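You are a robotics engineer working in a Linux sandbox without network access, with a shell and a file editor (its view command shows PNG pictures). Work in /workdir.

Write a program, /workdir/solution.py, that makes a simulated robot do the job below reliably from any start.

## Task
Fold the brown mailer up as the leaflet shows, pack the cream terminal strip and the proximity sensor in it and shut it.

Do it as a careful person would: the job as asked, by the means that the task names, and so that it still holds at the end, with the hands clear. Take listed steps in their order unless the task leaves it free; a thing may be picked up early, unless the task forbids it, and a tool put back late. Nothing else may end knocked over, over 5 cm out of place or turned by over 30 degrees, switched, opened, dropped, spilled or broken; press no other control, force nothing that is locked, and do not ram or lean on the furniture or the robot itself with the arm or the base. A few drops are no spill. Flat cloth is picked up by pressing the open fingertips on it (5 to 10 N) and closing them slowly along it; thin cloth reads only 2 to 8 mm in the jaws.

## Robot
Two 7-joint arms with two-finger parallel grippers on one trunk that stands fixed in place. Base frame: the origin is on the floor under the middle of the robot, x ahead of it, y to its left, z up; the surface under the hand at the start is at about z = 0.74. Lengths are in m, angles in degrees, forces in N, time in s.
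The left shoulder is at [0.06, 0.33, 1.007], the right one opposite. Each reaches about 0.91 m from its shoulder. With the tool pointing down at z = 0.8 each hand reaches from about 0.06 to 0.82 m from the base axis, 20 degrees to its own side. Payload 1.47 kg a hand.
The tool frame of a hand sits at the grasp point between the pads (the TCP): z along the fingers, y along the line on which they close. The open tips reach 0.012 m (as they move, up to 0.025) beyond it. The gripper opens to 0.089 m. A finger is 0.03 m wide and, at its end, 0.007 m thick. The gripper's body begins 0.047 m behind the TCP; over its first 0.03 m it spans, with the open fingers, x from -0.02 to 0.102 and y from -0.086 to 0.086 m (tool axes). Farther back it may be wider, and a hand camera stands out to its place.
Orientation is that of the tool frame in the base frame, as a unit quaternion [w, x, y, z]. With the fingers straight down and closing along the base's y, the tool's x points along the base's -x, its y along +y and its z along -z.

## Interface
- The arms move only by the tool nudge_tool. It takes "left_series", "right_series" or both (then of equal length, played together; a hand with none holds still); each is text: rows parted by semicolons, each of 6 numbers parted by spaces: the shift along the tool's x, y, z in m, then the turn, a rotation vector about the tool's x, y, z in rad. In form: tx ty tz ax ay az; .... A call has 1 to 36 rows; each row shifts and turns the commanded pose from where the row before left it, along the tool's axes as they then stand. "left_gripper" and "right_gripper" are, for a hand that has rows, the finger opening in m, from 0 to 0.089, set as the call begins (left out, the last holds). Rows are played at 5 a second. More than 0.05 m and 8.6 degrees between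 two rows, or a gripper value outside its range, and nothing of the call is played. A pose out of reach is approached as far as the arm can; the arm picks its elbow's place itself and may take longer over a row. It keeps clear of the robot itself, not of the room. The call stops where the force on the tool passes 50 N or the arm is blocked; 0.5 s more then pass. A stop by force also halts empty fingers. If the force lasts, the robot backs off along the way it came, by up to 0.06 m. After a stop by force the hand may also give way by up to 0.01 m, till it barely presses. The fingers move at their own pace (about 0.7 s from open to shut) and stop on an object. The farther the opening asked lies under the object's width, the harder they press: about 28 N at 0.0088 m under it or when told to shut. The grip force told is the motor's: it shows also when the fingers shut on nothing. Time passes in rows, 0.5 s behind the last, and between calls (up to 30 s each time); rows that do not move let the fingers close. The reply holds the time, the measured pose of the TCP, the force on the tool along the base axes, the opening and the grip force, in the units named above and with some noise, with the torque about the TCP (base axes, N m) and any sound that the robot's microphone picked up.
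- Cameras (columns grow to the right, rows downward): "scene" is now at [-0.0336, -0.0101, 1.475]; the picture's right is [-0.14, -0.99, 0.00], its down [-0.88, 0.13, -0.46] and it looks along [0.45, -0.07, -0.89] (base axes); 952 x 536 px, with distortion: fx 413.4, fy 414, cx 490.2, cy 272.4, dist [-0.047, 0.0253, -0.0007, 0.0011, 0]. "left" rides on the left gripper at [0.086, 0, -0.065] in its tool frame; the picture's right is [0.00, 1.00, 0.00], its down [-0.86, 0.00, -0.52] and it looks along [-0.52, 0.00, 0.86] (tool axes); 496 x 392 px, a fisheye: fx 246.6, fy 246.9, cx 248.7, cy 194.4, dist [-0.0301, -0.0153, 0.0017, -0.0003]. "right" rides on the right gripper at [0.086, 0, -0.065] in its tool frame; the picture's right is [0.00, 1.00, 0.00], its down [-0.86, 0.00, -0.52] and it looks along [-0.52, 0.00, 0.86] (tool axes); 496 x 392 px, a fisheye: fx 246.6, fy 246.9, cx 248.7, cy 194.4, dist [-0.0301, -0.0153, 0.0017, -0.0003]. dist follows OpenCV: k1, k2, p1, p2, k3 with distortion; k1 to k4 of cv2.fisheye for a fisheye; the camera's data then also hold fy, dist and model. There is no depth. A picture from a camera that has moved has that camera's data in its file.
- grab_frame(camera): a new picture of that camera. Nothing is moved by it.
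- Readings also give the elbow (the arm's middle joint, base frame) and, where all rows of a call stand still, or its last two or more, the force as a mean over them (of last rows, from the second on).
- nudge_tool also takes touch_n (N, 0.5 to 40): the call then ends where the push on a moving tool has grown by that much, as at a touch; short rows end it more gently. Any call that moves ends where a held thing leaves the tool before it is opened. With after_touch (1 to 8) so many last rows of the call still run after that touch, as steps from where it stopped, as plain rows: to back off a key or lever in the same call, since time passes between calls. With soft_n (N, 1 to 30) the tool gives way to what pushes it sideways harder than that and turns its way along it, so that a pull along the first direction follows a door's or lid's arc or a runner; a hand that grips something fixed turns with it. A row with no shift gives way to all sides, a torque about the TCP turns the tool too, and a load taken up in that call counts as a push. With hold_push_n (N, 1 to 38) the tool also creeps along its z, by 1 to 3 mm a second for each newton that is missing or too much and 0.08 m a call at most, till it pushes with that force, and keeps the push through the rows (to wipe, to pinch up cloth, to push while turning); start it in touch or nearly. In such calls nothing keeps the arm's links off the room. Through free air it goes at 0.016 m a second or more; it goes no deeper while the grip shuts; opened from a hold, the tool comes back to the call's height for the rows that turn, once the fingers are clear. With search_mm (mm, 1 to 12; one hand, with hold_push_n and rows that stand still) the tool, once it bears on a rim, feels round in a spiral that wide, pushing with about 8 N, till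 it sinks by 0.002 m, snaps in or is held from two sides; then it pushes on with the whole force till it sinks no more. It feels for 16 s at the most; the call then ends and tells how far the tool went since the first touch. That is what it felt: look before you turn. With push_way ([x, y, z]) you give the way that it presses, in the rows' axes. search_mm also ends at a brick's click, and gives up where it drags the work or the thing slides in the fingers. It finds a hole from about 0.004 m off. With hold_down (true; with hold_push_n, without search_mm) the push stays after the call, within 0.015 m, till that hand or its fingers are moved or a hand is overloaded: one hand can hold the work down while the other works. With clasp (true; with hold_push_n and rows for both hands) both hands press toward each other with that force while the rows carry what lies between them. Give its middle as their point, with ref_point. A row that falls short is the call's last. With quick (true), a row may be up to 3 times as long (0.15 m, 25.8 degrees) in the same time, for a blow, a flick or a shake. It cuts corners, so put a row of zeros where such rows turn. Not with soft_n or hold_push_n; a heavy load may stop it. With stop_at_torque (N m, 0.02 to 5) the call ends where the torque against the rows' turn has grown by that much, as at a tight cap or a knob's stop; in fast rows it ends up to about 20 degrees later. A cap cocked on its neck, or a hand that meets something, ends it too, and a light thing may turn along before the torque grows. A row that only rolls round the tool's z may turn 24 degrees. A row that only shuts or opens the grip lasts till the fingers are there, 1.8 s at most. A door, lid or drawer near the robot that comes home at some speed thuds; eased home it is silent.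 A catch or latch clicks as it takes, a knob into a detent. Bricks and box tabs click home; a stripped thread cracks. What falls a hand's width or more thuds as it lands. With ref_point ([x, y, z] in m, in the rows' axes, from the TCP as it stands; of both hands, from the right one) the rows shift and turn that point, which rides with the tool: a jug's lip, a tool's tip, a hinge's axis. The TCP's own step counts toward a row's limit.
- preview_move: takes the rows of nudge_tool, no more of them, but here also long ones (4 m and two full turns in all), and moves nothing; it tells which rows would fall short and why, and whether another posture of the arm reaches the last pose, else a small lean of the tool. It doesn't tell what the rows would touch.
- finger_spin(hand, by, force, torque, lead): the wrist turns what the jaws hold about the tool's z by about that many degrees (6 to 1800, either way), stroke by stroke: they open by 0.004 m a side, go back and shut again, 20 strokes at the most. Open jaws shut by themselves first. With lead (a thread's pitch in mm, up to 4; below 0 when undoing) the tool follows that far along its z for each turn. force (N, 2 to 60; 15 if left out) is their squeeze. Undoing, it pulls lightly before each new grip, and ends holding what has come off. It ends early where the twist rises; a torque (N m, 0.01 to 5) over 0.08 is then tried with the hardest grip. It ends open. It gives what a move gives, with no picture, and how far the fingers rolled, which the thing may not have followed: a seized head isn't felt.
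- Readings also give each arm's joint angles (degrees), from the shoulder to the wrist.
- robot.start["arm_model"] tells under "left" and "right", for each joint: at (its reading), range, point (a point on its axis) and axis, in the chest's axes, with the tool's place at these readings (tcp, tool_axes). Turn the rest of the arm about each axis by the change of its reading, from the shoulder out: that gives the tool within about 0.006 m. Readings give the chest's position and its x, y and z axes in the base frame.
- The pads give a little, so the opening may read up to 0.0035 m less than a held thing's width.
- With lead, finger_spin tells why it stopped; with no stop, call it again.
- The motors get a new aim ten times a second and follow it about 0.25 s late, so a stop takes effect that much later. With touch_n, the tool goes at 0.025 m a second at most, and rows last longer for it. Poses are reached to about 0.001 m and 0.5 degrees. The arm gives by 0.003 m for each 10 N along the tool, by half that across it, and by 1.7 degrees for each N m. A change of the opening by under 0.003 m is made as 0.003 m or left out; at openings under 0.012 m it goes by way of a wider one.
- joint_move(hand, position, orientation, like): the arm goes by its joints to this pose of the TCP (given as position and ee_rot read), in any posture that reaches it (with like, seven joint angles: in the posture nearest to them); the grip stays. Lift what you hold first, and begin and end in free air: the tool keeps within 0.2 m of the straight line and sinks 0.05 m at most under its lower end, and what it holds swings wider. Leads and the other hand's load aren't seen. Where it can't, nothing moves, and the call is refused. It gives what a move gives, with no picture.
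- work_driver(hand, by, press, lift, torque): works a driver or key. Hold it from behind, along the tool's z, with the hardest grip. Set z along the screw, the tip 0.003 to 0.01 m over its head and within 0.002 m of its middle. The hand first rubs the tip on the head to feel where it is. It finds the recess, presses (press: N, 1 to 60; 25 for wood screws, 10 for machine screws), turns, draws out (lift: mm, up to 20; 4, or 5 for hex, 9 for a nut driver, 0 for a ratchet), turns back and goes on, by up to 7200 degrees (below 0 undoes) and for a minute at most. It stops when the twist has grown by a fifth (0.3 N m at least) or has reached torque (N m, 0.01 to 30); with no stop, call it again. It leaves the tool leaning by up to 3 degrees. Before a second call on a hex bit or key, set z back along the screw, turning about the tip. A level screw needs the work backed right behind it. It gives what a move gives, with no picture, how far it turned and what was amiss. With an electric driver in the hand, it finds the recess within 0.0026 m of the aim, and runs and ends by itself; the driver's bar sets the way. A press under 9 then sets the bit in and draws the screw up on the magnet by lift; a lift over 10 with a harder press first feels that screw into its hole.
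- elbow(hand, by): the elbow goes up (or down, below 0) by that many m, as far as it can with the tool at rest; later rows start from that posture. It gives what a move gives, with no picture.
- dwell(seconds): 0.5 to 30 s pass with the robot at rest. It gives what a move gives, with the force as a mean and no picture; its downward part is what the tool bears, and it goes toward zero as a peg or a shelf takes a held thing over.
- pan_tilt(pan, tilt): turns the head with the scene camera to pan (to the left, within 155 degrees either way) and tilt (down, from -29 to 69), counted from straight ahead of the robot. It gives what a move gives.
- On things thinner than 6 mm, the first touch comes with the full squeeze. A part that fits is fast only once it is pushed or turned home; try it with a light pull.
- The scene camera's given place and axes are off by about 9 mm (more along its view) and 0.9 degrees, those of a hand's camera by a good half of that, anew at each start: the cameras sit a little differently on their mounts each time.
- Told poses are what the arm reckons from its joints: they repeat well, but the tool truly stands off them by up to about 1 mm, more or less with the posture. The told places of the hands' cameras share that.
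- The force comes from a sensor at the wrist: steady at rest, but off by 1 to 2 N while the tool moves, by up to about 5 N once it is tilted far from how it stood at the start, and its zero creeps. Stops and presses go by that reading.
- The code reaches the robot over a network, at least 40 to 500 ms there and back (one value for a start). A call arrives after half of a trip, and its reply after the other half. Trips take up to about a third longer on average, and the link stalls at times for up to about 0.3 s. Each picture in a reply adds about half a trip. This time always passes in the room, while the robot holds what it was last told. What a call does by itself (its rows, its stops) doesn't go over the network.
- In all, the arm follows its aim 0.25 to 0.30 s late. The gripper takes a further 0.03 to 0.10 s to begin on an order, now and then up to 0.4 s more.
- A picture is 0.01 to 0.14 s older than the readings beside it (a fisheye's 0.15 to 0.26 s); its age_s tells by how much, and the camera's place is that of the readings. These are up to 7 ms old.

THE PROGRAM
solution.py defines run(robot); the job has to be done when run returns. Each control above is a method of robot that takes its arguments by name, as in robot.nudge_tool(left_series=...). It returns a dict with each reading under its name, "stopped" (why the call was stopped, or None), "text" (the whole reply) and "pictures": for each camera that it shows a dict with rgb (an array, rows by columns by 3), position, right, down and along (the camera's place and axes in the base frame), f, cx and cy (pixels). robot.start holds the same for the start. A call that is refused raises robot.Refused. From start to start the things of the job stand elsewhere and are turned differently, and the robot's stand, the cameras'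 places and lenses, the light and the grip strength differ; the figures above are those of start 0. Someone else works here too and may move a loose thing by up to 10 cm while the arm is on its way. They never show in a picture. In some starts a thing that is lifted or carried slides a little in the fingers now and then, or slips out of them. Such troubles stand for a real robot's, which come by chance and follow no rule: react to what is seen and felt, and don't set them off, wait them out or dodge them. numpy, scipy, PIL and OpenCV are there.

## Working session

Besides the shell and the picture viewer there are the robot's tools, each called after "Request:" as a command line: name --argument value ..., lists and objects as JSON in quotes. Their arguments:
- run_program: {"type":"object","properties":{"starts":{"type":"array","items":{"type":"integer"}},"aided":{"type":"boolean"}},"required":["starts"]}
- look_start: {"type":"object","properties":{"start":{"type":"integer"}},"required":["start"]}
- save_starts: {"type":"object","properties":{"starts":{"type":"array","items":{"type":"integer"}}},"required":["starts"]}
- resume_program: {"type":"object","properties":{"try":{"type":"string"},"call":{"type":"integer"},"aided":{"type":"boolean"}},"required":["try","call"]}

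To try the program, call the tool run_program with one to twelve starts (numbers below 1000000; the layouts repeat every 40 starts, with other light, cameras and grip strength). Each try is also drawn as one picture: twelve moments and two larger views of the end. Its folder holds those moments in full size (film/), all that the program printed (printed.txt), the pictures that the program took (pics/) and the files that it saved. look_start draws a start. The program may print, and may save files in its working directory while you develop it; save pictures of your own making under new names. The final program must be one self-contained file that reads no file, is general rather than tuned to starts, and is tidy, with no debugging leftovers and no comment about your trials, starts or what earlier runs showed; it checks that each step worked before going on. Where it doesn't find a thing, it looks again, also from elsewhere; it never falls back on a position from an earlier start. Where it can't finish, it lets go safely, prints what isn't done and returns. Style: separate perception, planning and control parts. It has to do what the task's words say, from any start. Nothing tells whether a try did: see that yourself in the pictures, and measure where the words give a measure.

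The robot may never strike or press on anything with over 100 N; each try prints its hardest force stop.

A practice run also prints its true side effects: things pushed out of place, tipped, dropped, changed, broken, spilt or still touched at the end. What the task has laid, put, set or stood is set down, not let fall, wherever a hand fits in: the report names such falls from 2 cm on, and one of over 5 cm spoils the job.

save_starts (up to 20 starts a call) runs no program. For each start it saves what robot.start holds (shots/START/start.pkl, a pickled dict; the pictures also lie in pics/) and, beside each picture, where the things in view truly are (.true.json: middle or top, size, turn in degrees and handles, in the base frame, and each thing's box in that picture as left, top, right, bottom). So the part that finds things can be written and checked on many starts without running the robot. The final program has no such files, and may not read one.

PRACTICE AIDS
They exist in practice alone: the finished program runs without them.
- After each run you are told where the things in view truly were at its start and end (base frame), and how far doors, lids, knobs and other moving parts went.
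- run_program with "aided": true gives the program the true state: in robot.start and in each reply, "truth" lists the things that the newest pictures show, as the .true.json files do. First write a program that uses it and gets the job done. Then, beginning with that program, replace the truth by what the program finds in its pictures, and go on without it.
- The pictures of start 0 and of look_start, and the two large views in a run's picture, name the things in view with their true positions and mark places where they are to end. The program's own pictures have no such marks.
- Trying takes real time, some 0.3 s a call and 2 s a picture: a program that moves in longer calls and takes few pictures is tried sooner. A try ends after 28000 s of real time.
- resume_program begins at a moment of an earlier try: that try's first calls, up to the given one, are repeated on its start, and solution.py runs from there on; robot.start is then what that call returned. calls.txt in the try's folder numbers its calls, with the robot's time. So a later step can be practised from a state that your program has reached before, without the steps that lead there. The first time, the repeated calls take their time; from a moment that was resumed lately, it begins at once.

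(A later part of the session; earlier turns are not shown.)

```bash
cd /workdir; cat src/a_geometry.py src/b_mailer.py src/d_ways.py src/e_postures.py
```

```text
"""Folds a die-cut mailer, packs two parts in it and shuts it, with two arms.

Lengths are in mm and angles in degrees; a pose is a 4 x 4 matrix. The mailer's frame lies on the
table under the middle of its floor, x toward the lid, y to the left. A side is +1 (left) or -1 (right).
"""
from contextlib import suppress
from dataclasses import dataclass, field, replace
from itertools import product

import cv2
import numpy as np
from scipy.optimize import least_squares
from scipy.spatial.transform import Rotation

LEFT, RIGHT = 1, -1
NAME = {LEFT: "left", RIGHT: "right"}
TABLE_Z = 740.0


class Failed(Exception):
    """A step did not work and cannot be put right."""


# ======================================================================================
# Geometry
# ======================================================================================

def cos_sin(angle):
    return np.cos(np.radians(angle)), np.sin(np.radians(angle))


def turn(axis, angle):
    x, y, z = axis
    cross = np.array([[0, -z, y], [z, 0, -x], [-y, x, 0]], float)
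    c, s = cos_sin(angle)
    return np.eye(3) + s * cross + (1 - c) * cross @ cross


def rx(angle):
    return turn((1, 0, 0), angle)


def ry(angle):
    return turn((0, 1, 0), angle)


def rz(angle):
    return turn((0, 0, 1), angle)


def rotvec(rotation):
    return Rotation.from_matrix(rotation).as_rotvec()


def pose_of(position=(0, 0, 0), rotation=np.eye(3)):
    pose = np.eye(4)
    pose[:3, :3], pose[:3, 3] = rotation, position
    return pose


def about(point, rotation):
    """The motion that turns space about a point."""
    return pose_of(point - rotation @ point, rotation)


def shifted(pose, shift):
    return pose_of(shift) @ pose


def apply(pose, points):
    return np.asarray(points, float) @ pose[:3, :3].T + pose[:3, 3]


def within(points, frame, half_x, half_y):
    """Which points lie, seen from above, in a rectangle round a frame's origin."""
    return (abs((points[..., :2] - frame[:2, 3]) @ frame[:2, :2]) < (half_x, half_y)).all(axis=-1)


def gap(a, b):
    """Distance and angle between two poses."""
    return np.linalg.norm(b[:3, 3] - a[:3, 3]), np.degrees(np.linalg.norm(rotvec(a[:3, :3].T @ b[:3, :3])))


def blend(a, b, share):
    rotation = Rotation.from_rotvec(share * rotvec(a[:3, :3].T @ b[:3, :3])).as_matrix()
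    return pose_of(a[:3, 3] + share * (b[:3, 3] - a[:3, 3]), a[:3, :3] @ rotation)


def densify(start, poses, step, angle_step):
    """The way from start through the poses, in steps no longer than those given."""
    way = []
    for pose in poses:
        distance, angle = gap(start, pose)
        count = max(1, int(np.ceil(max(distance / step, angle / angle_step) - 1e-6)))
        way += [blend(start, pose, (i + 1) / count) for i in range(count)]
        start = pose
    return way


def span(first, last, step):
    """Even steps from just after first up to last."""
    return np.linspace(first, last, max(1, int(np.ceil(abs(last - first) / step))) + 1)[1:]


def resample(polygon, step):
    corners = np.asarray(polygon, float)
    return np.vstack([a + np.outer(span(0, 1, step / np.linalg.norm(b - a)), b - a)
                      for a, b in zip(corners, np.roll(corners, -1, axis=0))])


# ======================================================================================
# The mailer
# ======================================================================================

CARD = 3.0
HALF_DEPTH, HALF_WIDTH = 56.5, 93.3
BACK_HEIGHT, SIDE_HEIGHT = 62.8, 67.0
EAR_Y, WING_Y = 90.0, 82.0
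FRONT_EDGE, TUCK_CREASE, TUCK_EDGE = 117.4, 229.0, 284.7


def cutting_plan():
    """Each panel of the flat blank: its parent, a point and the axis of its crease, its outline."""
    def mirrored(half):
        return half + [(x, -y) for x, y in reversed(half)]

    lid_x = HALF_DEPTH + BACK_HEIGHT
    front = [(-HALF_DEPTH, EAR_Y), (-FRONT_EDGE, EAR_Y), (-FRONT_EDGE, 10), (-FRONT_EDGE + 7, 7), (-FRONT_EDGE + 10, 1)]
    tuck = [(TUCK_CREASE, 76.7), (262, 76.7), (273, 73.5), (281, 65), (TUCK_EDGE, 53)]
    ear = [(59.5, EAR_Y), (59.5, 141), (100.5, 141), (113.8, 117.3), (116.2, EAR_Y)]
    wing = [(122, WING_Y), (124, 90), (128, 99), (135.5, 109), (148, 120.5), (168, 134.7), (202.5, 134.7), (220.5, WING_Y)]
    inner = [(52.5, 163.2), (49.3, 222.7), (39, 222.7), (37, 226), (21, 226), (19, 222.7)]
    plan = {
        "floor": (None, None, None, mirrored([(-HALF_DEPTH, HALF_WIDTH), (HALF_DEPTH, HALF_WIDTH)])),
        "front": ("floor", (-HALF_DEPTH, 0), (0, 1), mirrored(front)),
        "back": ("floor", (HALF_DEPTH, 0), (0, -1), mirrored([(HALF_DEPTH, EAR_Y), (lid_x, EAR_Y)])),
        "lid": ("back", (lid_x, 0), (0, -1), mirrored([(lid_x, WING_Y), (TUCK_CREASE, WING_Y)])),
        "tuck": ("lid", (TUCK_CREASE, 0), (0, -1), mirrored(tuck)),
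    }
    for side, name in NAME.items():
        for part, parent, outline in (
                ("front ear", "front", [(-x, y) for x, y in ear]),
                ("back ear", "back", ear),
                ("wing", "lid", wing),
                ("outer", "floor", [(-56.3, HALF_WIDTH), (-56.3, 156.3), (56.3, 156.3), (56.3, HALF_WIDTH)]),
                ("top", name + " outer", [(-53, 156.3), (-53, 163.2), (53, 163.2), (53, 156.3)]),
                ("inner", name + " top", inner + [(-x, y) for x, y in reversed(inner)])):
            crease = (0, side * outline[0][1])
            plan[f"{name} {part}"] = (parent, crease, (side, 0), [(x, side * y) for x, y in outline])
    return plan


PANELS = cutting_plan()
RIMS = {name: resample(panel[3], 5.0) for name, panel in PANELS.items()}


def panel_poses(folds):
    """Where each panel of the flat blank gets to, in the mailer's frame, with the creases so bent."""
    poses = {"floor": np.eye(4)}
    for name, (parent, point, axis, _) in PANELS.items():
        if parent:
            poses[name] = poses[parent] @ about(np.array([*point, CARD / 2]), turn((*axis, 0), folds.get(name, 0)))
    return poses


@dataclass(frozen=True)
class Mailer:
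    """Where the mailer lies and how far each of its creases is bent."""
    x: float
    y: float
    yaw: float
    folds: dict = field(default_factory=dict)

    @property
    def frame(self):
        return pose_of((self.x, self.y, TABLE_Z), rz(self.yaw))

    def folded(self, folds):
        return replace(self, folds={**self.folds, **folds})

    def rims(self, heights=(0, CARD)):
        """The outline of each panel, at these depths in the card, as loops of points."""
        frame = self.frame
        return [apply(frame @ pose, np.c_[RIMS[name], np.full(len(RIMS[name]), height)])
                for name, pose in panel_poses(self.folds).items() for height in heights]


# ======================================================================================
# The parts
# ======================================================================================

@dataclass(frozen=True)
class Part:
    """A part to be packed: its size, where along it to grip, its side of the mailer, and how it looks.

    The looks are stretches along the part, each with its two ends, its width and its tint.
    """
    name: str
    length: float
    width: float
    height: float
    grip_at: float
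    side: int
    looks: tuple

    def corners(self, foot):
        return apply(foot, [(x * self.length / 2, y * self.width / 2, 0) for x in (-1, 1) for y in (-1, 1)])


PARTS = (Part("terminal strip", 88, 30, 16, 0, LEFT, ((-44, 44, 32, 0.11),)),
         Part("proximity sensor", 71, 28, 24, -6, RIGHT,
              ((-35, -28, 18, 0.4), (-28, 19, 20, 0.1), (19, 26, 15, 0.3), (26, 36, 12, 0.09))))


# ======================================================================================
# Planning: the ways of the tool, in the mailer's frame
#
# A way is a dict of legs, each a list of poses, in the order in which they are travelled.
# ======================================================================================

NEAR, OUTWARD, FAR, INWARD = 0, -90, 180, 90
NEAR_JAW = np.array([-1, 0, 0])
FINGER_END = np.array([(x, y, z) for x in (-15, 15) for y, z in ((0, 0), (4, 0), (7, -4))], float)
BACK_CREASE = np.array([HALF_DEPTH, 0, CARD / 2])
UPRIGHT = {"front": 90, "back": 90}
OVERBEND = 144
FULL_OPENING = 88.0


def aim(side, camera, lean=0.0, pitch=0.0):
    """Fingers down with the camera on the named side; the wrist leans outward and pitches toward the lid."""
    return rx(-side * lean) @ ry(pitch) @ rz(side * camera) @ np.diag([-1.0, 1.0, -1.0])


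def finger_length(opening):
    """How far the fingertips, which swing on links, reach beyond the TCP."""
    return 24.5 + np.sqrt(55 ** 2 - (opening / 2 - 9) ** 2) - np.sqrt(55 ** 2 - 9 ** 2)


def tips_at(point, rotation, opening=0.0, jaw=(0, 0, 0)):
    """The pose with the middle between the fingertips at a point, or else the tip that lies toward jaw."""
    offset = (0, np.sign(rotation[:, 1] @ jaw) * opening / 2, finger_length(opening))
    return pose_of(np.asarray(point) - rotation @ offset, rotation)


def pushing(panel, spot, folds, rotation, opening=0.0):
    """The pose in which the shut fingers, or the near one of the open, touch a spot on a panel's outside."""
    pose = panel_poses(folds)[panel]
    signs = [np.sign(rotation[:, 1] @ NEAR_JAW)] if opening else [-1, 1]
    corners = np.vstack([FINGER_END * (1, sign, 1) for sign in signs])
    sunk = (corners @ rotation.T @ pose[:3, 2]).max()
    return tips_at(apply(pose, (*spot, -sunk)), rotation, opening, NEAR_JAW)


def pinching(panel, spot, folds, rotation):
    """The pose that pinches a spot; the rotation is the tool's for the panel standing upright."""
    pose = panel_poses(folds)[panel]
    return tips_at(apply(pose, (*spot, CARD / 2)), pose[:3, :3] @ ry(90 * np.sign(spot[0])) @ rotation)


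def ways_to_survey(side):
    """Three places from which a hand's camera sees the blank from different sides."""
    return [{f"view {camera}": [tips_at((0, side * 50, 240), aim(side, camera, 12), FULL_OPENING)] for camera in (25, 110, 195)}]


def way_to_press(point, rotation):
    """Down with shut fingers on a point."""
    pose = tips_at(point, rotation)
    pose = shifted(pose, (0, 0, abs(rotation[2, :2]) @ (15, 4)))
    return {"approach": [shifted(pose, (0, 0, 60)), shifted(pose, (0, 0, 12))], "touch": [shifted(pose, (0, 0, -6))],
            "leave": [shifted(pose, (0, 0, 60))]}


def ways_to_hold_back_wall(side):
    return [way_to_press((98, side * 8, CARD), aim(side, FAR, lean, pitch)) for pitch, lean in ((16, 25), (10, 25), (6, 35))]


def ways_to_hold_outer_wall(side):
    return [way_to_press((0, side * 143, CARD), aim(side, OUTWARD, 30))]


def ways_to_hold_wall_top(side):
    return [way_to_press((-32, side * 87.5, SIDE_HEIGHT), aim(side, FAR, 45))]


LIFT_OPENING, SCOOP_OPENING = 60, 70
LIFT_ANGLES = (0, 10, 24, 38, 52)
LIFT_RETURN, RAISED = 36, 88
DRAWN_BACK = (-25, 0, 0)
UNHELD = "lay"


def front_edge(tilt):
    """The middle of the front wall's free edge when the floor is tilted up about the back crease."""
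    return apply(about(BACK_CREASE, ry(tilt)), (-FRONT_EDGE, 0, CARD / 2))


def front_pinch(side, camera, tilt, wall, lean=15):
    """The pinch on the front wall, which stands at the angle wall while the floor is tilted."""
    pose = pinching("front", (-HALF_DEPTH - 31, side * 27), {"front": wall - tilt}, aim(side, camera, lean))
    return about(BACK_CREASE, ry(tilt)) @ pose


def way_to_drag(side, camera, goal):
    """Drags the mailer by its upright front wall to the pose goal and overbends that wall there."""
    def pinch(wall):
        return goal @ front_pinch(side, camera, 0, wall)

    laid = shifted(front_pinch(side, camera, 0, RAISED), DRAWN_BACK)
    return {"drag": [shifted(pose, (0, 0, 3)) for pose in (laid, pinch(RAISED))] + [pinch(RAISED)],
            "bend": [pinch(wall) for wall in span(RAISED, OVERBEND, 4)],
            "ease": [pinch(wall) for wall in span(OVERBEND, 87, 4)],
            "leave": [shifted(pinch(87), (-4, 0, 60))]}


def ways_to_lift(side, goal):
    """Lifts the front edge by friction, gets a pad behind it, pinches the wall and rocks the floor down."""
    def way(camera):
        def pad(x, z):
            return tips_at((x, side * 27, z), aim(side, camera, pitch=-5), LIFT_OPENING, NEAR_JAW)

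        def rub(tilt):
            return shifted(pad(-FRONT_EDGE, 0), front_edge(tilt) - front_edge(0))

        def scoop(tilt):
            rotation = aim(side, camera, pitch=-15)
            point = front_edge(tilt) + (-2, side * 27, 0) + (12 + tilt / 4.5) * rotation[:, 2]
            return tips_at(point, rotation, SCOOP_OPENING, NEAR_JAW)

        legs = {"approach": [pad(-108, 60), pad(-108, 12)], "touch": [pad(-108, -3)],
                "seat": [pad(-108, 8), pad(-125, 8), pad(-125, 0), pad(-FRONT_EDGE - 1, 0)]}
        for low, high in zip(LIFT_ANGLES, LIFT_ANGLES[1:]):
            legs[f"lift {high}"] = [rub(tilt) for tilt in np.linspace(low, high, 11)[1:]]
        behind = shifted(scoop(10), (-14, 0, 0))
        return {**legs,
                "lower": [rub(tilt) for tilt in span(LIFT_ANGLES[-1], LIFT_RETURN, 2)],
                "free": [shifted(rub(LIFT_RETURN), (-45, 0, 5))],
                "scoop": [shifted(behind, (0, 0, 80)), behind] + [scoop(tilt) for tilt in span(7, 74, 3)],
                "pinch": [front_pinch(side, camera, RAISED, RAISED, 0)],
                "rock": [front_pinch(side, camera, tilt, RAISED, (RAISED - tilt) * 15 / (RAISED - 45)) for tilt in span(RAISED, 45, 3)],
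                UNHELD: [shifted(front_pinch(side, camera, tilt, RAISED), DRAWN_BACK) for tilt in range(45, -1, -3)],
                **way_to_drag(side, camera, goal)}

    return [way(OUTWARD), way(INWARD)]


def ways_to_bend_back_wall(side, rest):
    """Hooks behind the tuck's edge, brings the lid upright, slides down behind it and overbends the wall."""
    def way(camera, lean, swing):
        def hook(angle):
            edge = BACK_CREASE + ry(-angle) @ (TUCK_EDGE - HALF_DEPTH, side * 35, 0)
            rotation = ry(max(0, angle - 70) / 2) @ rz(side * swing * np.clip((85 - angle) / 40, 0, 1)) @ aim(side, camera, lean)
            return tips_at(edge + (8 + abs(rotation[0, :2]) @ (15, 5), 0, -26), rotation)

        def push(angle, radius, pitch):
            return pushing("back", (HALF_DEPTH + radius, side * 10), {"back": angle}, ry(pitch) @ aim(side, camera, lean))

        first = hook(rest - 7)
        return {"approach": [shifted(first, (-40, side * 140, 70)), shifted(first, (0, side * 110, 15)), first],
                "raise": [hook(angle) for angle in span(rest - 7, 100, 3)] + [push(105, 180, 15), push(106, 52, 15)],
                "bend": [push(angle, 52, 15 - (angle - 106) / 2) for angle in span(106, OVERBEND, 3)],
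                "ease": [push(angle, 52, 15 - (angle - 106) / 2) for angle in span(OVERBEND, 106, 4)]
                + [push(106, 190, 15)] + [shifted(hook(angle), (0, 0, -8)) for angle in span(106, 70, 4)],
                "leave": [shifted(hook(70), (5, 0, 60))]}
< truncated lines 365-475 >
...* max(250, side * take[1, 3])
        legs = {"hover": [shifted(take, (0, 0, height)) for height in (230, 115)],
                "take": [shifted(take, (0, 0, 30)), take], "lift": [shifted(take, (0, 0, 87))],
                "bring": [shifted(take, (0, out - take[1, 3], 87)), shifted(aside, (0, side * 55, 87))],
                "put aside": [shifted(aside, (0, 0, height)) for height in (87, -5)]}
        if place is None:
            return legs
        lay = shifted(grasp_of(part), (2, place, CARD))
        return {**legs, "carry": [shifted(lay, (0, 0, 84))], "lower": [shifted(lay, (0, 0, -5))],
                "leave": [shifted(lay, (-2, 0, 40)), shifted(lay, (-12, 0, 110))]}

    def fouling(way):
        return sum(fouls(pose, opening, points) for pose in densify(way["hover"][0], way["take"][-1:], 25, 10))

    points = np.vstack(Mailer(0, 0, 0, folds).rims((CARD / 2,))) - (0, 0, TABLE_Z)
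    points = points[points[:, 2] > 3 * CARD]
    ways = sorted((way(1), way(-1)), key=fouling)
    return [way for way in ways if not fouling(way)] or ways[:1]


def ways_to_look_inside(side):
    return [{"view": [tips_at((-10, -side * 55, 255), aim(side, OUTWARD), FULL_OPENING)]}]


WING_OPENING = 56
WING_SQUEEZE = ((36, 50), (20, 52), (0, 55))


def ways_to_fold_wing(side):
    """Sweeps a wing round with the near finger and squeezes it against the lid."""
    rotation, wing = aim(side, INWARD, 78), f"{NAME[side]} wing"

    def push(angle):
        return pushing(wing, (178, side * (WING_Y + 40)), {**UPRIGHT, wing: angle}, rotation, WING_OPENING)

    def jaws(x, y, opening):
        return tips_at((x, side * y, 123 + (y - 48) / 5), rotation, opening)

    return [{"bend": [shifted(push(-20), (0, side * 45, 10))] + [push(angle) for angle in span(-25, 135, 5)],
             "squeeze": [jaws(x, 48, opening) for opening, x in WING_SQUEEZE],
             "leave": [jaws(50, 50, 24), jaws(50, 110, 24), jaws(55, 160, 24)]}]


def ways_to_fold_tuck(side, folds):
    def pinch(angle, y=50, lying=UPRIGHT):
        return pinching("tuck", (TUCK_CREASE + 44, side * y), {**lying, "tuck": angle}, aim(side, OUTWARD, 86))

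    return [{"approach": [pinch(0, 130, folds), pinch(0, 50, folds)], "set": [shifted(pinch(0), (0, 0, -1))],
             "bend": [pinch(angle) for angle in span(0, 122, 4)],
             "ease": [pinch(angle) for angle in span(122, 74, 4)], "leave": [pinch(74, 140)]}]


STRADDLE_OPENING, TUCKED_IN = 50, 69


def ways_to_lower_lid(side, start=0):
    """Straddles the corner of lid and tuck, bends the tuck in and lowers the lid till the tuck is inside."""
    def way(lean):
        def push(lid, tuck, radius=43):
            rotation = ry(10 + 0.62 * max(0, tuck - 90) - 0.9 * lid) @ aim(side, OUTWARD, lean)
            return pushing("tuck", (TUCK_CREASE + radius, side * 25), {**UPRIGHT, "lid": lid, "tuck": tuck},
                           rotation, STRADDLE_OPENING)

        last = push(TUCKED_IN, 114, 38)
        return {"approach": [shifted(push(start, 55), (0, 0, 50)), push(start, 55)],
                "bend": [push(start, tuck) for tuck in span(55, 114, 4)],
                "lower": [push(lid, 114, 43 - max(0, lid - 64)) for lid in span(start, TUCKED_IN, 2.5)],
                "leave": [shifted(last, (-10, 0, 10)), shifted(last, (-48, side * 20, 75))]}

    return [way(0), way(15)]


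def ways_to_press_lid(side):
    """Comes from the top of the side wall, takes the lid over from the other hand and presses it home."""
    def push(lid):
        rotation = ry(90 - lid) @ aim(side, FAR, 30)
        return pushing("lid", (TUCK_CREASE - 15, side * 50), {**UPRIGHT, "lid": lid}, rotation)

    return [{"approach": [tips_at((-32, side * 115, 105), aim(side, FAR, 45)),
                          tips_at((-30, side * 110, 135), aim(side, FAR, 30)), push(54)],
             "take over": [push(lid) for lid in span(54, 74, 2)], "press": [push(lid) for lid in span(74, 96, 2)],
             "leave": [shifted(push(90), (0, 0, 50))]}]


def ways_to_look_at_lid(side):
    return [{"view": [tips_at((-10, side * 170, 170), aim(side, OUTWARD, 20), FULL_OPENING)]}]


# ======================================================================================
# Planning: where to work, and the postures of the arms
# ======================================================================================

def choose_work_place(table, mailer):
    """A place for the mailer in easy reach, with room for its flaps, for the hands and for the drag there."""
    def area_within(points, frame, boxes):
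        return np.any([within(points, frame, *box) for box in boxes], axis=0).sum() * WORKSPACE.cell ** 2

    def cost(place):
        drag = [blend(mailer.frame, place.frame, share) for share in (0.25, 0.5, 0.75)]
        swept = sum(area_within(table.low, frame, [(64, 232), (100, 146)]) for frame in drag)
        crowded = area_within(table.low, place.frame, [(75, 245), (135, 190)]) + area_within(table.tall, place.frame, [(215, 170), (110, 330)])
        cramped = area_within(table.tall, place.frame, [(245, 200), (110, 470)])
        awkward = ((place.x - 475) / 35) ** 2 + (place.y / 90) ** 2 + ((place.yaw - place.y / 25) / 5) ** 2
        return awkward + swept / 200 + crowded / 100 + cramped / 3000

    first = max(410, table.edge + HALF_DEPTH + 22)
    return min((Mailer(x, y, yaw) for x in first + np.arange(0, 110, 12) for y in range(-180, 181, 15) for yaw in (-6, 0, 6)), key=cost)


ARM_RADII = np.array([60, 60, 62, 55, 50, 50, 55, 48, 45, 50, 42, 28])
HEAD_POST = (-70.0, 0.0, 40.0)


class Arm:
    """An arm's kinematics, for many postures at once."""

    def __init__(self, start, side):
        model = start["arm_model"][NAME[side]]
        chest = pose_of(1000 * np.array(start["chest position"]), np.array(start["chest axes"]).T)
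        axes = np.array(model["axis"]) @ chest[:3, :3].T
        self.zero, self.limits = np.array(model["at"]), np.array(model["range"])
        self.points = apply(chest, 1000 * np.array(model["point"]))
        self.axes = axes / np.linalg.norm(axes, axis=1, keepdims=True)
        self.tool = chest @ pose_of(1000 * np.array(model["tcp"]), Rotation.from_matrix(np.array(model["tool_axes"]).T).as_matrix())

    def chain(self, joints):
        """The tool's position and rotation, and the point and axis of each joint."""
        rotation, shift, points, axes = np.tile(np.eye(3), (len(joints), 1, 1)), 0, [], []
        for point, axis, change in zip(self.points, self.axes, np.radians(joints - self.zero).T):
            points.append(rotation @ point + shift)
            axes.append(rotation @ axis)
            rotation = rotation @ Rotation.from_rotvec(np.outer(change, axis)).as_matrix()
            shift = points[-1] - rotation @ point
        return rotation @ self.tool[:3, 3] + shift, rotation @ self.tool[:3, :3], np.stack(points, 1), np.stack(axes, 1)

    def solve(self, joints, pose, rounds):
        """Moves postures to a pose by the least turn of the joints, as the robot does; also gives their miss."""
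        for left in range(rounds, -1, -1):
            position, rotation, points, axes = self.chain(joints)
            miss = np.c_[pose[..., :3, 3] - position, 300 * rotvec(pose[..., :3, :3] @ rotation.transpose(0, 2, 1))]
            if not left:
                return joints, np.linalg.norm(miss, axis=1)
            effect = np.concatenate([np.cross(axes, position[:, None] - points), 300 * axes], axis=2)
            change = np.degrees(effect @ np.linalg.solve(effect.transpose(0, 2, 1) @ effect + 20 * np.eye(6), miss[..., None]))[..., 0]
            change /= np.maximum(1, abs(change).max(axis=1, keepdims=True) / 20)
            joints = np.clip(joints + change, *self.limits.T)

    def postures(self, pose):
        """A spread of the postures that reach a pose without the upper arm twisted round."""
        seeds = [(shoulder, 20, twist, 100, forearm, 70, roll) for shoulder in range(-90, 91, 30)
                 for twist in (-70, -25, 25, 70) for forearm in (-60, 60) for roll in (-110, 0, 110)]
        joints, miss = self.solve(np.array(seeds, float), pose, 25)
        joints = joints[(miss < 1) & (abs(joints[:, 2]) < 85)]
        return joints[np.unique(np.round(joints / 25), axis=0, return_index=True)[1]]

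    def balls(self, joints):
        """The middles of the balls, of ARM_RADII, that stand for the arm from the upper arm to the camera."""
        position, rotation, points, axes = self.chain(joints)
        shoulder, upper, elbow, wrist = points[:, 0], points[:, 2], points[:, 3], points[:, 4]
        fore = wrist + axes[:, 4] * ((elbow - wrist) * axes[:, 4]).sum(axis=1, keepdims=True)
        hand = [position + rotation @ spot for spot in ((0, 0, -247), (0, 0, -175), (0, 0, -100), (0, 0, -35), (88, 0, -82))]
        return np.stack([(shoulder + upper) / 2, upper, elbow, 0.8 * fore + 0.2 * wrist, 0.55 * fore + 0.45 * wrist,
                         0.3 * fore + 0.7 * wrist, wrist, *hand], axis=1)


@dataclass(frozen=True)
class Option:
    """A way, with the arm's posture at home as it sets out and its posture at work, before it leaves."""
    cost: float
    way: dict
    at_home: np.ndarray
    at_work: np.ndarray


def least_cost(options):
    return min((option.cost for option in options), default=np.inf)


class Planner:
    """Chooses among ways, and the posture in which to begin one, by following them through in thought."""

    def __init__(self, start):
        self.arms = {side: Arm(start, side) for side in NAME}
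        self.room, self.middle = (-650.0, 650.0), 0.0
        posts = [((*arm.points[0, :2], 68.0), TABLE_Z + 290) for arm in self.arms.values()] + [(HEAD_POST, TABLE_Z + 760)]
        self.body = np.array([(x, y, z, radius) for (x, y, radius), top in posts for z in np.arange(TABLE_Z, top, 55)])

    def home(self, side, rotation):
        """The hand's pose out at its own side, where the arm can change its posture freely."""
        y = np.clip(side * max(300, side * self.middle + 390), self.room[0] + 240, self.room[1] - 240)
        return pose_of((*((410, y) + 120 * rotation[:2, 2]), TABLE_Z + 320), rotation)

    def balls(self, side, joints):
        """The balls (x, y, z, radius) that stand for an arm in one posture."""
        return np.c_[self.arms[side].balls(joints[None])[0], ARM_RADII]

    def wants(self, side, joints, other):
        """How near postures come to the robot itself, the table and its ends, and the joints' limits."""
        arm = self.arms[side]
        balls = arm.balls(joints)

        def clearance(things, first):
            distance = np.linalg.norm(balls[:, first:, None] - things[:, :3], axis=3)
            return (distance - ARM_RADII[first:, None] - things[:, 3]).min(axis=(1, 2))

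        low, high = self.room
        inside = (np.minimum(balls[..., 1] - low, high - balls[..., 1]) - ARM_RADII).min(axis=1)
        height = (balls[:, :7, 2] - ARM_RADII[:7]).min(axis=1) - TABLE_Z
        margin = np.minimum(joints - arm.limits[:, 0], arm.limits[:, 1] - joints).min(axis=1)
        return np.c_[(50 - clearance(self.body, 2)) / 25, (45 - clearance(self.balls(-side, other), 0)) / 12, (40 - inside) / 20,
                     (150 - height) / 50, (20 - margin) / 8, (45 - joints[:, 3]) / 15, (25 - joints[:, 5]) / 15]

    def strain(self, side, joints, other):
        return (np.maximum(self.wants(side, joints, other), 0) ** 2).sum(axis=1)

    def stages(self, side, start, joints, count):
        """Even stages from start to each of several postures, with the tool on a straight line: poses, postures, misses."""
        arm, shares = self.arms[side], np.linspace(0, 1, count + 1)[:, None, None]
        between = (start + shares * (joints - start)).reshape(-1, 7)
        position, rotation = arm.chain(between)[:2]
        first, *_, last = position.reshape(count + 1, -1, 3)
        poses = np.tile(np.eye(4), (len(between), 1, 1))
        poses[:, :3, :3], poses[:, :3, 3] = rotation, (first + shares * (last - first)).reshape(-1, 3)
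        return poses, *arm.solve(between, poses, 4)

    def swing(self, side, start, joints, other):
        """The cost of going by the joints from start to each of several postures."""
        _, stages, miss = self.stages(side, start, joints, 8)
        strain = (self.strain(side, stages, other) + miss / 4).reshape(-1, len(joints))
        return strain.max(axis=0) - strain[0] + np.linalg.norm(joints - start, axis=1) / 1000

    def follow(self, side, joints, start, poses, other):
        """Takes several postures from the pose start through others: their worst strain, their travel, their ends."""
        worst, travel = np.zeros((2, len(joints)))
        for pose in densify(start, poses, 40, 10):
            moved, miss = self.arms[side].solve(joints, pose, 3)
            travel += np.linalg.norm(moved - joints, axis=1)
            joints = moved
            worst = np.maximum(worst, self.strain(side, joints, other) + 2 * miss)
        return worst, travel, joints

    def options(self, side, ways, frame, start, others):
        """The options for going one of the ways from the posture start, best first; earlier ways are liked better.

        others tells how the other arm stands, from which leg on; None names the way out from home.
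        """
        found = []
        for number, way in enumerate(ways):
            legs = {name: [frame @ pose for pose in leg] for name, leg in way.items()}
            poses = sum(legs.values(), [])
            pose, other = self.home(side, poses[0][:3, :3]), others[None]
            at_home = at_work = joints = self.arms[side].postures(pose)
            if not len(at_home):
                continue
            costs, worst = self.swing(side, start, at_home, other) + number / 2, 0
            for name, leg in {**legs, "home": [self.home(side, poses[-1][:3, :3])]}.items():
                other, at_work = others.get(name, other), joints if name == "leave" else at_work
                strain, travel, joints = self.follow(side, joints, pose, leg, other)
                costs, worst, pose = costs + travel / 600, np.maximum(worst, strain), leg[-1]
            found += [Option(cost, way, *postures) for cost, *postures in zip(costs + worst, at_home, at_work)]
        return sorted(found, key=lambda option: option.cost)

    def making_room(self, side, options, ways, frame, other):
        """The best of a holding hand's options, ranked together with what the other hand has to do beside it."""
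        def cost(holding, parked):
            return least_cost(self.options(-side, ways, frame, other, {None: holding, UNHELD: parked}))

        ranked, unhindered = [], options and cost(options[0].at_home, options[0].at_home)
        for option in options[:10]:
            if option.cost + unhindered + 1.5 < least_cost(ranked):
                ranked.append(replace(option, cost=option.cost + cost(option.at_work, option.at_home)))
        return sorted(ranked, key=lambda option: option.cost)
```

```bash
cd /workdir; sed -n 150,270p src/d_ways.py; cat src/f_control.py
```

```text
                "ease": [push(angle, 52, 15 - (angle - 106) / 2) for angle in span(OVERBEND, 106, 4)]
                + [push(106, 190, 15)] + [shifted(hook(angle), (0, 0, -8)) for angle in span(106, 70, 4)],
                "leave": [shifted(hook(70), (5, 0, 60))]}

    return [way(camera, lean, swing) for lean, swing in ((20, 0), (35, 22)) for camera in (OUTWARD, INWARD)]


def ways_to_pinch_front(side, wall):
    def pinch(angle, radius):
        return pinching("front", (-HALF_DEPTH - radius, side * 27), {"front": angle}, aim(side, OUTWARD, 20))

    return [{"approach": [pinch(wall, 110), pinch(wall, 30)], "set": [pinch(89.5, 29.5)], "leave": [pinch(87, 110)]}]


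def ways_to_pinch_tuck(side, wall):
    """Straddles the tuck's edge, draws the leaning lid upright and pinches the tuck."""
    def straddle(angle, radius, pitch=0):
        point = BACK_CREASE + ry(-angle) @ (radius, side * 40, 0)
        return tips_at(point, aim(side, OUTWARD, 20, pitch))

    over = shifted(straddle(wall, 200, -5), (5, 0, 0))
    return [{"approach": [shifted(over, (0, 0, 55)), over] + [straddle(angle, 195) for angle in span(wall, 89, 3)],
             "set": [straddle(92, 193, -2)], "leave": [straddle(88, 262)]}]


def ways_to_fold_ears(side, folds):
    """Sweeps each ear round, at first by its far end, where the hand keeps clear of the lid's wing."""
    legs, outside = {}, (0, side * 55, 22)
    for wall, end, swing in (("back", 1, 15), ("front", -1, 0)):
        ear, rotation = f"{NAME[side]} {wall} ear", rz(side * swing) @ aim(side, NEAR, 55)

        def push(angle):
            spot = (end * (HALF_DEPTH + 26), side * (EAR_Y + np.interp(angle, (25, 85), (41, 30))))
            return pushing(ear, spot, {**folds, ear: angle}, rotation)

        legs[f"bend {wall}"] = [shifted(push(-20), outside)] + [push(angle) for angle in span(-26, 148, 6)]
        legs[f"ease {wall}"] = [push(angle) for angle in span(148, 70, 8)] + [shifted(push(70), outside)]
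    return [legs]


def rolled(side, pose, angle):
    """A hand's pose once it has tipped the mailer, about the crease on its own side, by an angle."""
    return shifted(about(np.array([0, side * 95.0, CARD / 2]), rx(-side * angle)) @ pose, (0, 0, min(angle / 4, 1.5)))


TIPPED = 13
ROLL_IN = ((60, 41, 52, 18), (55, 44, 46, 15), (49, 48, 40, 12), (42, 54, 33, 9), (35, 61, 27.5, 6),
           (29, 67, 24, 3), (23, 72.5, 23.5, 0), (17, 78.5, 24.5, 0), (4, 87.8, 26.5, 0))


def ways_to_roll_in(side):
    """Raises a side wall from below, rolls its inner wall in between the jaws and presses it home."""
    def way(camera, x, pitch):
        def tip(y, z, lean, opening=0):
            rotation = aim(side, camera, lean, pitch)
            return tips_at((x, side * y, z), rotation, opening, (0, -side, 0))

        def top(z):
            return shifted(tip(89.8, z, 0), (-x - 15, 0, -15 * cos_sin(pitch)[1]))

        return {"approach": [tip(255, 100, 55), tip(255, 48, 55)],
                "under": [tip(196, 44, 55), tip(192, 52, 55)],
                "raise": [tip(172, 77, 55), tip(140, 98, 50)],
                "over": [tip(y, z, lean, 60) for y, z, lean in ((142, 98, 50), (97, 110, 42), (68, 104, 34), (50, 88, 27), (42, 68, 20))],
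                "roll": [tip(y, z, lean, opening) for opening, y, z, lean in ROLL_IN],
                "clear": [tip(89.8, 88, 0), top(80)], "press": [top(58)], "leave": [top(110)]}

    return [way(NEAR, -5, -10), way(FAR, -20, -20)]


def ways_to_scan(side):
    """Two places from which a hand's camera sees the table beside the mailer."""
    return [{f"view {y}": [tips_at((0, side * y, 270), aim(side, OUTWARD), FULL_OPENING)] for y in (330, 200)}]


def fouls(pose, opening, points):
    """How many of some points lie within the hand's outline."""
    x, y, z = apply(np.linalg.inv(pose), points).T
    fingers = (abs(x) < 18) & (abs(y) < opening / 2 + np.interp(z, (-55, -30, -15), (55, 25, 14))) & (-70 < z) & (z < 26)
    body = (np.hypot(x / 0.8, y) < 52) & (z < -45)
    camera = (-60 < x) & (x < 112) & (abs(y) < 23) & (-126 < z) & (z < -60)
    return (fingers | body | camera).sum()


def lies_clear(part, foot):
    """Whether a part on the mailer's floor leaves room for the tuck and the wings to come down."""
    x, y, _ = part.corners(foot).T
    return -HALF_DEPTH + 6 < x.min() and x.max() < HALF_DEPTH + 3 and abs(y).max() < WING_Y - 6


def place_for(part, packed):
    """Where across the floor to lay a part, with room for a finger between it and the other one."""
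    taken = [y for other, foot in packed.items() if other != part for y in other.corners(foot)[:, 1]]

    def room(y):
        return min(max(min(taken) - y, y - max(taken)), part.width / 2 + 16) if taken else 0

    return max(range(-50, 51), key=lambda y: room(y) - abs(y - 23 * part.side) / 100)


def grasp_of(part):
    """The tool's pose over the spot by which a part is held; the part lies along x, with the camera toward -x."""
    return tips_at((0, 0, 5.5), aim(LEFT, NEAR, pitch=-12), part.width)


def ways_to_pack(side, part, foot, opening, place, folds):
    """Takes a part that lies at the pose foot, by either end, and lays it at a place across the floor.

    With no place given, it is only laid beside the mailer, the other way round, to be taken anew.
    """
    def way(end):
        take = foot @ pose_of((part.grip_at, 0, 0), rz(90 - 90 * end)) @ grasp_of(part)
        aside = pose_of((-15, side * 195, 0), rz(180 * (place is None))) @ grasp_of(part)
        out = side * max(250, side * take[1, 3])
        legs = {"hover": [shifted(take, (0, 0, height)) for height in (230, 115)],
                "take": [shifted(take, (0, 0, 30)), take], "lift": [shifted(take, (0, 0, 87))],
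                "bring": [shifted(take, (0, out - take[1, 3], 87)), shifted(aside, (0, side * 55, 87))],
                "put aside": [shifted(aside, (0, 0, height)) for height in (87, -5)]}
        if place is None:
            return legs
        lay = shifted(grasp_of(part), (2, place, CARD))


# ======================================================================================
# Control
# ======================================================================================

ROWS_A_CALL = 36


class Rig:
    """Turns poses into the robot's calls and keeps its latest readings."""

    def __init__(self, robot):
        self.robot, self.readings, self.clicks = robot, robot.start, 0
        self.aims = {side: self.pose(side) for side in NAME}

    def read(self, side, name):
        return np.array(self.readings[f"{NAME[side]}_{name}"])

    def pose(self, side):
        w, x, y, z = self.read(side, "ee_rot")
        return pose_of(1000 * self.read(side, "position"), Rotation.from_quat([x, y, z, w]).as_matrix())

    def opening(self, side):
        return 1000 * float(self.read(side, "opening"))

    def force(self, side):
        return self.read(side, "wrist_force")

    def joints(self, side):
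        return self.read(side, "joint angles")

    def call(self, control, **arguments):
        """Runs one of the robot's controls and gives why it stopped, or None."""
        try:
            self.readings = getattr(self.robot, control)(**arguments)
        except self.robot.Refused as refusal:
            raise Failed(f"the robot refused {control}: {refusal}") from refusal
        self.clicks += sum(line.count("click") for line in self.readings["text"].splitlines() if line.startswith("heard"))
        return self.readings["stopped"]

    def picture(self, camera):
        return self.robot.grab_frame(camera=camera)["pictures"][camera]

    def wait(self, seconds):
        self.call("dwell", seconds=seconds)

    def settle(self, side):
        """Reckons further rows from where the tool is measured to be."""
        self.aims[side] = self.pose(side)

    def play(self, side, poses, grip=None, **options):
        """Plays one row for each pose and gives why the hand stopped, or None."""
        if grip is not None:
            options[f"{NAME[side]}_gripper"] = grip / 1000
        for first in range(0, len(poses), ROWS_A_CALL):
            part = poses[first:first + ROWS_A_CALL]
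            steps = [np.linalg.solve(before, after) for before, after in zip([self.aims[side]] + part, part)]
            rows = [" ".join(f"{value:.6f}" for value in (*step[:3, 3] / 1000, *rotvec(step[:3, :3]))) for step in steps]
            stopped = self.call("nudge_tool", **{f"{NAME[side]}_series": "; ".join(rows)}, **options)
            self.aims[side] = part[-1]
            if "out of reach" in self.readings["text"]:
                stopped = stopped or (gap(self.pose(side), part[-1])[0] > 10 and "the pose is out of reach")
                self.settle(side)
            if stopped:
                self.settle(side)
                return stopped
        return None

    def move(self, side, poses, grip=None, step=20.0, turn_step=6.0):
        """Goes through poses. A flap that leaves the open jaws is no reason to stop."""
        way = densify(self.aims[side], poses, step, turn_step)
        for _ in range(3):
            stopped = self.play(side, way, grip)
            if not stopped:
                return
            if "left the tool" not in stopped:
                break
            nearest = int(np.argmin([sum(gap(self.aims[side], pose)) for pose in way]))
            way = densify(self.aims[side], way[nearest:], step + 1, turn_step + 1)
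        raise Failed(f"the {NAME[side]} hand was held up: {stopped}")

    def grip(self, side, opening):
        self.play(side, [self.aims[side]] * 2, opening)

    def touch(self, side, poses, force, step=2.5):
        """Goes gently through poses till the push has grown by force; tells whether it did."""
        return bool(self.play(side, densify(self.aims[side], poses, step, 3), touch_n=force))

    def push(self, side, poses, force, way, **options):
        """Plays rows while the tool keeps up a push along a way given in the base frame."""
        along = self.aims[side][:3, :3].T @ way / np.linalg.norm(way)
        return self.play(side, poses, hold_push_n=float(force), push_way=along.tolist(), **options)

    def press_down(self, side, force):
        """Keeps pressing down where the tool is, while the other hand works."""
        self.push(side, [self.aims[side]] * 5, force, (0, 0, -1), hold_down=True)
        self.settle(side)

    def swing(self, side, pose, joints):
        """Goes to a pose by the joints, into the posture nearest to the one given."""
        x, y, z, w = Rotation.from_matrix(pose[:3, :3]).as_quat().tolist()
        stopped = self.call("joint_move", hand=NAME[side], position=(pose[:3, 3] / 1000).tolist(),
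                            orientation=[w, x, y, z], like=joints.tolist())
        self.settle(side)
        if stopped:
            raise Failed(f"the {NAME[side]} arm was held up: {stopped}")


class Trip:
    """A hand on a way, which is laid out in a frame."""

    def __init__(self, rig, side, way, frame):
        self.rig, self.side, self.way, self.frame = rig, side, way, frame

    def poses(self, *legs):
        return [self.frame @ pose for leg in legs for pose in self.way[leg]]

    def go(self, *legs, **options):
        self.rig.move(self.side, self.poses(*legs), **options)

    def grip(self, opening):
        """Sets the jaws and gives the opening that they come to."""
        self.rig.grip(self.side, opening)
        return self.rig.opening(self.side)

    def touch(self, leg, force):
        """Feels along a leg; gives how far above its end the touch came, or None."""
        poses = self.poses(leg)
        if self.rig.touch(self.side, poses, force):
            return self.rig.pose(self.side)[2, 3] - poses[-1][2, 3]
        return None
```

```bash
cd /workdir; sed -n 1,330p src/g_job.py
```

```text
# ======================================================================================
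# The job
# ======================================================================================

TRIES = 3
SET_TIME = 12
WORST_COST = 40
SHUT = 85


def holds_card(opening):
    return CARD - 1.6 < opening < CARD + 2.5


def holds_doubled_card(opening):
    return 2 * CARD - 1 < opening < 2 * CARD + 6


def holds(part, opening):
    return part.height - 7 < opening < part.width + 4


class Job:
    """The steps of the leaflet, each checked before the next begins."""

    def __init__(self, robot):
        self.rig, self.sight, self.planner = Rig(robot), Sight(), Planner(robot.start)
        self.mailer = self.table = self.holder = self.carrier = None
        self.loose, self.packed = (), {}

    # ---- Looking

    def look(self, camera):
        if camera != "scene":
            self.rig.wait(0.5)
        return self.sight.view(camera, self.rig.picture(camera))

    def find_mailer(self, hands=()):
        """Looks where the mailer is now and how far its loose creases are bent; gives how far it has moved."""
        sight, before = self.sight, self.mailer
        views = [self.look(camera) for camera in ("scene", *(NAME[side] for side in hands))]
        mailer = sight.fit(views, before, creases=self.loose)
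        if sight.agreement(views[0], mailer) < 0.85:
            rough = sight.search(views[0], sight.search(views[0], before, range(-48, 49, 6)), range(-6, 7, 3))
            mailer = max(mailer, sight.fit(views, rough, creases=self.loose), key=lambda guess: sight.agreement(views[0], guess))
        if sight.agreement(views[0], mailer) < 0.6:
            raise Failed("the mailer is not seen in the shape that it should have")
        self.mailer = mailer
        distance, angle = gap(before.frame, mailer.frame)
        return distance + 2 * angle

    def expect(self, folds):
        self.mailer = self.mailer.folded(folds)

    # ---- Going out and coming home

    def options(self, side, ways, frame, others=None, beside=None):
        """A hand's options; beside are the ways of the other hand, if that is to work while this one holds."""
        joints, other = self.rig.joints(side), self.rig.joints(-side)
        options = self.planner.options(side, ways, frame, joints, {None: other, **(others or {})})
        return self.planner.making_room(side, options, beside, frame, other) if beside else options

    def swing(self, side, joints):
        """Changes an arm's posture, in stages so short that the tool strays little."""
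        start = self.rig.joints(side)
        poses, postures, _ = self.planner.stages(side, start, joints[None], 1 + int(abs(joints - start)[:6].max() / 70))
        for pose, posture in zip(poses[1:], postures[1:]):
            self.rig.swing(side, pose, posture)

    def set_out(self, side, ways, opening, frame=None, **planning):
        """Chooses a way and swings the arm, at home, into the posture for it."""
        frame = self.mailer.frame if frame is None else frame
        trouble = "no posture suits its way"
        for option in self.options(side, ways, frame, **planning)[:4]:
            if option.cost < WORST_COST:
                try:
                    self.swing(side, option.at_home)
                except Failed as failure:
                    trouble = failure
                    continue
                self.rig.grip(side, opening)
                return Trip(self.rig, side, option.way, frame)
        raise Failed(f"the {NAME[side]} hand cannot set out: {trouble}")

    def go_home(self, side):
        self.rig.settle(side)
        self.rig.move(side, [self.planner.home(side, self.rig.pose(side)[:3, :3])], step=40, turn_step=8)

    def let_go(self, trip, opening=None):
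        if opening:
            trip.grip(opening)
        self.rig.settle(trip.side)
        trip.go("leave")
        self.go_home(trip.side)

    def better_hand(self, working, holding):
        """The hand that had better work while the other holds; both kinds of ways are made for a given side."""
        return min(NAME, key=lambda side: least_cost(self.options(-side, holding(-side), self.mailer.frame, beside=working(side))))

    def approach(self, side, make_ways, opening, beside):
        """Brings a hand up to the loose mailer, and starts afresh if that has been moved meanwhile."""
        for _ in range(TRIES):
            trip = self.set_out(side, make_ways(), opening, beside=beside())
            self.rig.move(side, trip.poses("approach")[:1], step=35)
            if self.find_mailer() < 12:
                trip.frame = self.mailer.frame
                trip.go("approach")
                return trip
            self.go_home(side)
            self.find_mailer()
        raise Failed("the mailer does not lie still")

    def hold_down(self, side, make_ways, force, leeway, beside):
        for _ in range(TRIES):
            trip = self.approach(side, make_ways, 0, beside)
            height = trip.touch("touch", 3)
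            if height is not None and height < 11:
                self.rig.press_down(side, force)
                if self.find_mailer() < leeway:
                    return trip
            self.let_go(trip)
            self.find_mailer()
        raise Failed(f"the {NAME[side]} hand does not get the mailer under its fingers")

    def pinch(self, side, make_ways, opening, beside):
        for _ in range(TRIES):
            trip = self.approach(side, make_ways, opening, beside)
            if holds_card(trip.grip(0)):
                trip.go("set", step=10, turn_step=3)
                return trip
            self.let_go(trip, opening)
            self.find_mailer()
        raise Failed(f"the {NAME[side]} hand does not get the card between its fingers")

    def pinch_front(self, side, beside):
        trip = self.pinch(side, lambda: ways_to_pinch_front(side, self.mailer.folds["front"]), 36, beside)
        self.expect({"front": 89.5})
        self.find_mailer()
        return trip

    # ---- The steps

    def survey(self):
        """Finds the blank and, from several sides, how the cameras sit."""
        rig, sight = self.rig, self.sight
        for side in NAME:
            pose = rig.pose(side)
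            rig.move(side, [shifted(pose, (0, 0, max(0, TABLE_Z + 300 - pose[2, 3])))], FULL_OPENING)
            self.go_home(side)
        for pan, tilt in ((0, 58), (-25, 55), (25, 55), (0, 40)):
            rig.call("pan_tilt", pan=pan, tilt=tilt)
            view = self.look("scene")
            self.mailer = sight.fit([view], sight.search(view, Mailer(450, 0, 0), range(-75, 76, 3)), 30)
            if sight.agreement(view, self.mailer) > 0.6:
                break
        else:
            raise Failed("the blank is not found")
        self.planner.middle = self.mailer.y
        self.planner.room = sight.survey_table(view, self.mailer).ends
        for side in NAME:
            self.go_home(side)

        for _ in range(TRIES):
            views = [self.look("scene")]
            for side in NAME:
                trip = self.set_out(side, ways_to_survey(side), FULL_OPENING, pose_of((min(self.mailer.x + 20, 520), self.mailer.y, TABLE_Z)))
                for leg in trip.way:
                    trip.go(leg, step=45, turn_step=8)
                    views.append(self.look(NAME[side]))
                self.go_home(side)
            views.append(self.look("scene"))
            mailer = sight.fit(views, self.mailer, 30, calibrate=True, reaches=(24, 12, 6, 3, 2))
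            if min(sight.agreement(view, mailer) for view in views) > 0.85:
                self.mailer, self.table = mailer, sight.survey_table(views[-1], mailer)
                return
            sight.mounts = Sight().mounts
            self.find_mailer()
        raise Failed("the pictures of the blank do not agree")

    def lift_front_edge(self, trip):
        """Rubs the front edge up with one fingertip, which presses toward the held back crease."""
        rig, side = self.rig, trip.side
        trip.go("approach", grip=LIFT_OPENING)
        rig.wait(0.5)
        zero = rig.force(side)
        height = trip.touch("touch", 2)
        if height is None or height > 12:
            return False
        frame, trip.frame = trip.frame, shifted(trip.frame, (0, 0, height - 2 * CARD))

        def rub(poses, tilt, force):
            way = frame[:3, :3] @ ry(tilt) @ (1, 0, 0)
            rig.push(side, poses, max(1, force - zero @ way), way)

        for _ in range(TRIES):
            trip.go("seat", step=4)
            seated = rig.pose(side)[2, 3]
            rub([rig.aims[side]] * 5, 0, 5.5)
            rides_up = rig.pose(side)[2, 3] > seated + 0.5
            if not rides_up:
                break
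            rig.settle(side)
            trip.frame = shifted(trip.frame, (0, 0, -0.6))
        for low, high in zip(LIFT_ANGLES, LIFT_ANGLES[1:]):
            rub(trip.poses(f"lift {high}"), (low + high) / 2 + 4, 5)
        rub(trip.poses("lower"), (LIFT_ANGLES[-1] + LIFT_RETURN) / 2 + 2, 3)
        rig.settle(side)
        trip.go("free")
        trip.frame = frame
        return True

    def raise_front_wall(self):
        rig, goal = self.rig, choose_work_place(self.table, self.mailer)

        def lifts(side):
            return ways_to_lift(side, np.linalg.solve(self.mailer.frame, goal.frame))

        side = self.better_hand(lifts, ways_to_hold_back_wall)
        parked = rig.joints(-side)
        for _ in range(TRIES):
            holder = self.hold_down(-side, lambda: ways_to_hold_back_wall(-side), 25, 6, lambda: lifts(side))
            trip = self.set_out(side, lifts(side), LIFT_OPENING, others={UNHELD: parked})
            if self.lift_front_edge(trip):
                trip.go("scoop", grip=SCOOP_OPENING, step=15)
                trip.go("pinch", step=6, turn_step=3)
                if holds_card(trip.grip(0)):
                    break
                trip.grip(SCOOP_OPENING)
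            rig.move(side, [shifted(rig.aims[side], (0, 0, 60))])
            self.go_home(side)
            self.let_go(holder)
            self.find_mailer()
        else:
            raise Failed("the front edge does not come up")
        rig.wait(SET_TIME)
        trip.go("rock")
        self.let_go(holder)
        trip.go(UNHELD)
        trip.go("drag", step=10, turn_step=3)
        trip.go("bend")
        rig.wait(SET_TIME)
        trip.go("ease")
        self.planner.middle = goal.y
        self.let_go(trip, 30)
        self.go_home(-side)
        self.mailer, self.loose = goal.folded({"front": 85, "back": 40}), ("back",)
        self.find_mailer([side])

    def raise_back_wall(self):
        def bends(side):
            return ways_to_bend_back_wall(side, self.mailer.folds["back"])

        side = self.better_hand(bends, ways_to_hold_outer_wall)
        holder = self.hold_down(-side, lambda: ways_to_hold_outer_wall(-side), 20, 14, lambda: bends(side))
        for _ in range(TRIES):
            trip = self.set_out(side, bends(side), 0)
            trip.go("approach")
            trip.go("raise", step=10)
            trip.go("bend")
            self.rig.wait(SET_TIME)
            trip.go("ease", step=12)
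            self.let_go(trip)
            self.expect({"back": 80})
            self.find_mailer([side])
            if self.mailer.folds["back"] > 62:
                self.let_go(holder)
                return
        raise Failed("the back wall does not stay up")

    def fold_ear(self, trip, wall):
        """Overbends an ear and tells whether it was felt to push back."""
        rig, side = self.rig, trip.side
        rig.move(side, trip.poses(f"bend {wall}")[:1], step=30)
        trip.go(f"bend {wall}", step=12)
        rig.wait(SET_TIME)
        bent = rig.force(side)
        trip.go(f"ease {wall}")
        rig.wait(1)
        return 0.4 < np.linalg.norm(bent - rig.force(side)) < 8

    def fold_ears(self, side):
        """Folds in the two ears on one side while the other hand holds the front wall; gives that hold."""
        holder = self.pinch_front(-side, lambda: ways_to_fold_ears(side, self.mailer.folds))
        walls = ["back", "front"]
        for _ in range(TRIES):
            trip = self.set_out(side, ways_to_fold_ears(side, self.mailer.folds), 0)
            walls = [wall for wall in walls if not self.fold_ear(trip, wall)]
            self.go_home(side)
            self.expect({f"{NAME[side]} {wall} ear": 83 for wall in ("back", "front") if wall not in walls})
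            self.find_mailer()
            if not walls:
                return holder
        raise Failed(f"the {NAME[side]} {walls[0]} ear does not fold")

    def roll_in(self, side, holder):
        """Raises a side wall, rolls its inner wall in and presses it; tells whether its tabs clicked home."""
        rig, level, clicks = self.rig, self.rig.aims[holder.side], self.rig.clicks
        trip = self.set_out(side, ways_to_roll_in(side), 0)

        def tip_mailer(angles):
            pose = np.linalg.solve(trip.frame, level)
            rig.move(holder.side, [trip.frame @ rolled(holder.side, pose, angle) for angle in angles])

        tip_mailer(span(0, TIPPED, 1.5))
        trip.go("approach", step=30)
        trip.go("under", step=10)
        tip_mailer(span(TIPPED, 0, 1.5))
        trip.go("raise", step=8)
        rig.move(side, trip.poses("over")[:1], ROLL_IN[0][0])
        trip.go("over", step=6)
        rig.wait(SET_TIME)
        for (opening, *_), pose in zip(ROLL_IN, trip.poses("roll")):
            rig.move(side, [pose], opening, step=4)
        for _ in range(2 * TRIES):
            trip.grip(18)
            if trip.grip(0) < 3 * CARD + 0.8 or rig.clicks > clicks:
                break
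        trip.grip(22)
        rig.move(side, trip.poses("clear")[:1])
        trip.go("clear", grip=0)
        trip.touch("press", 20)
        self.let_go(trip)
        return rig.clicks > clicks

    def lock_side_wall(self, side, holder):
        name = NAME[side]
        if not any(self.roll_in(side, holder) for _ in range(TRIES)):
            raise Failed(f"the {name} side wall does not click home")
```

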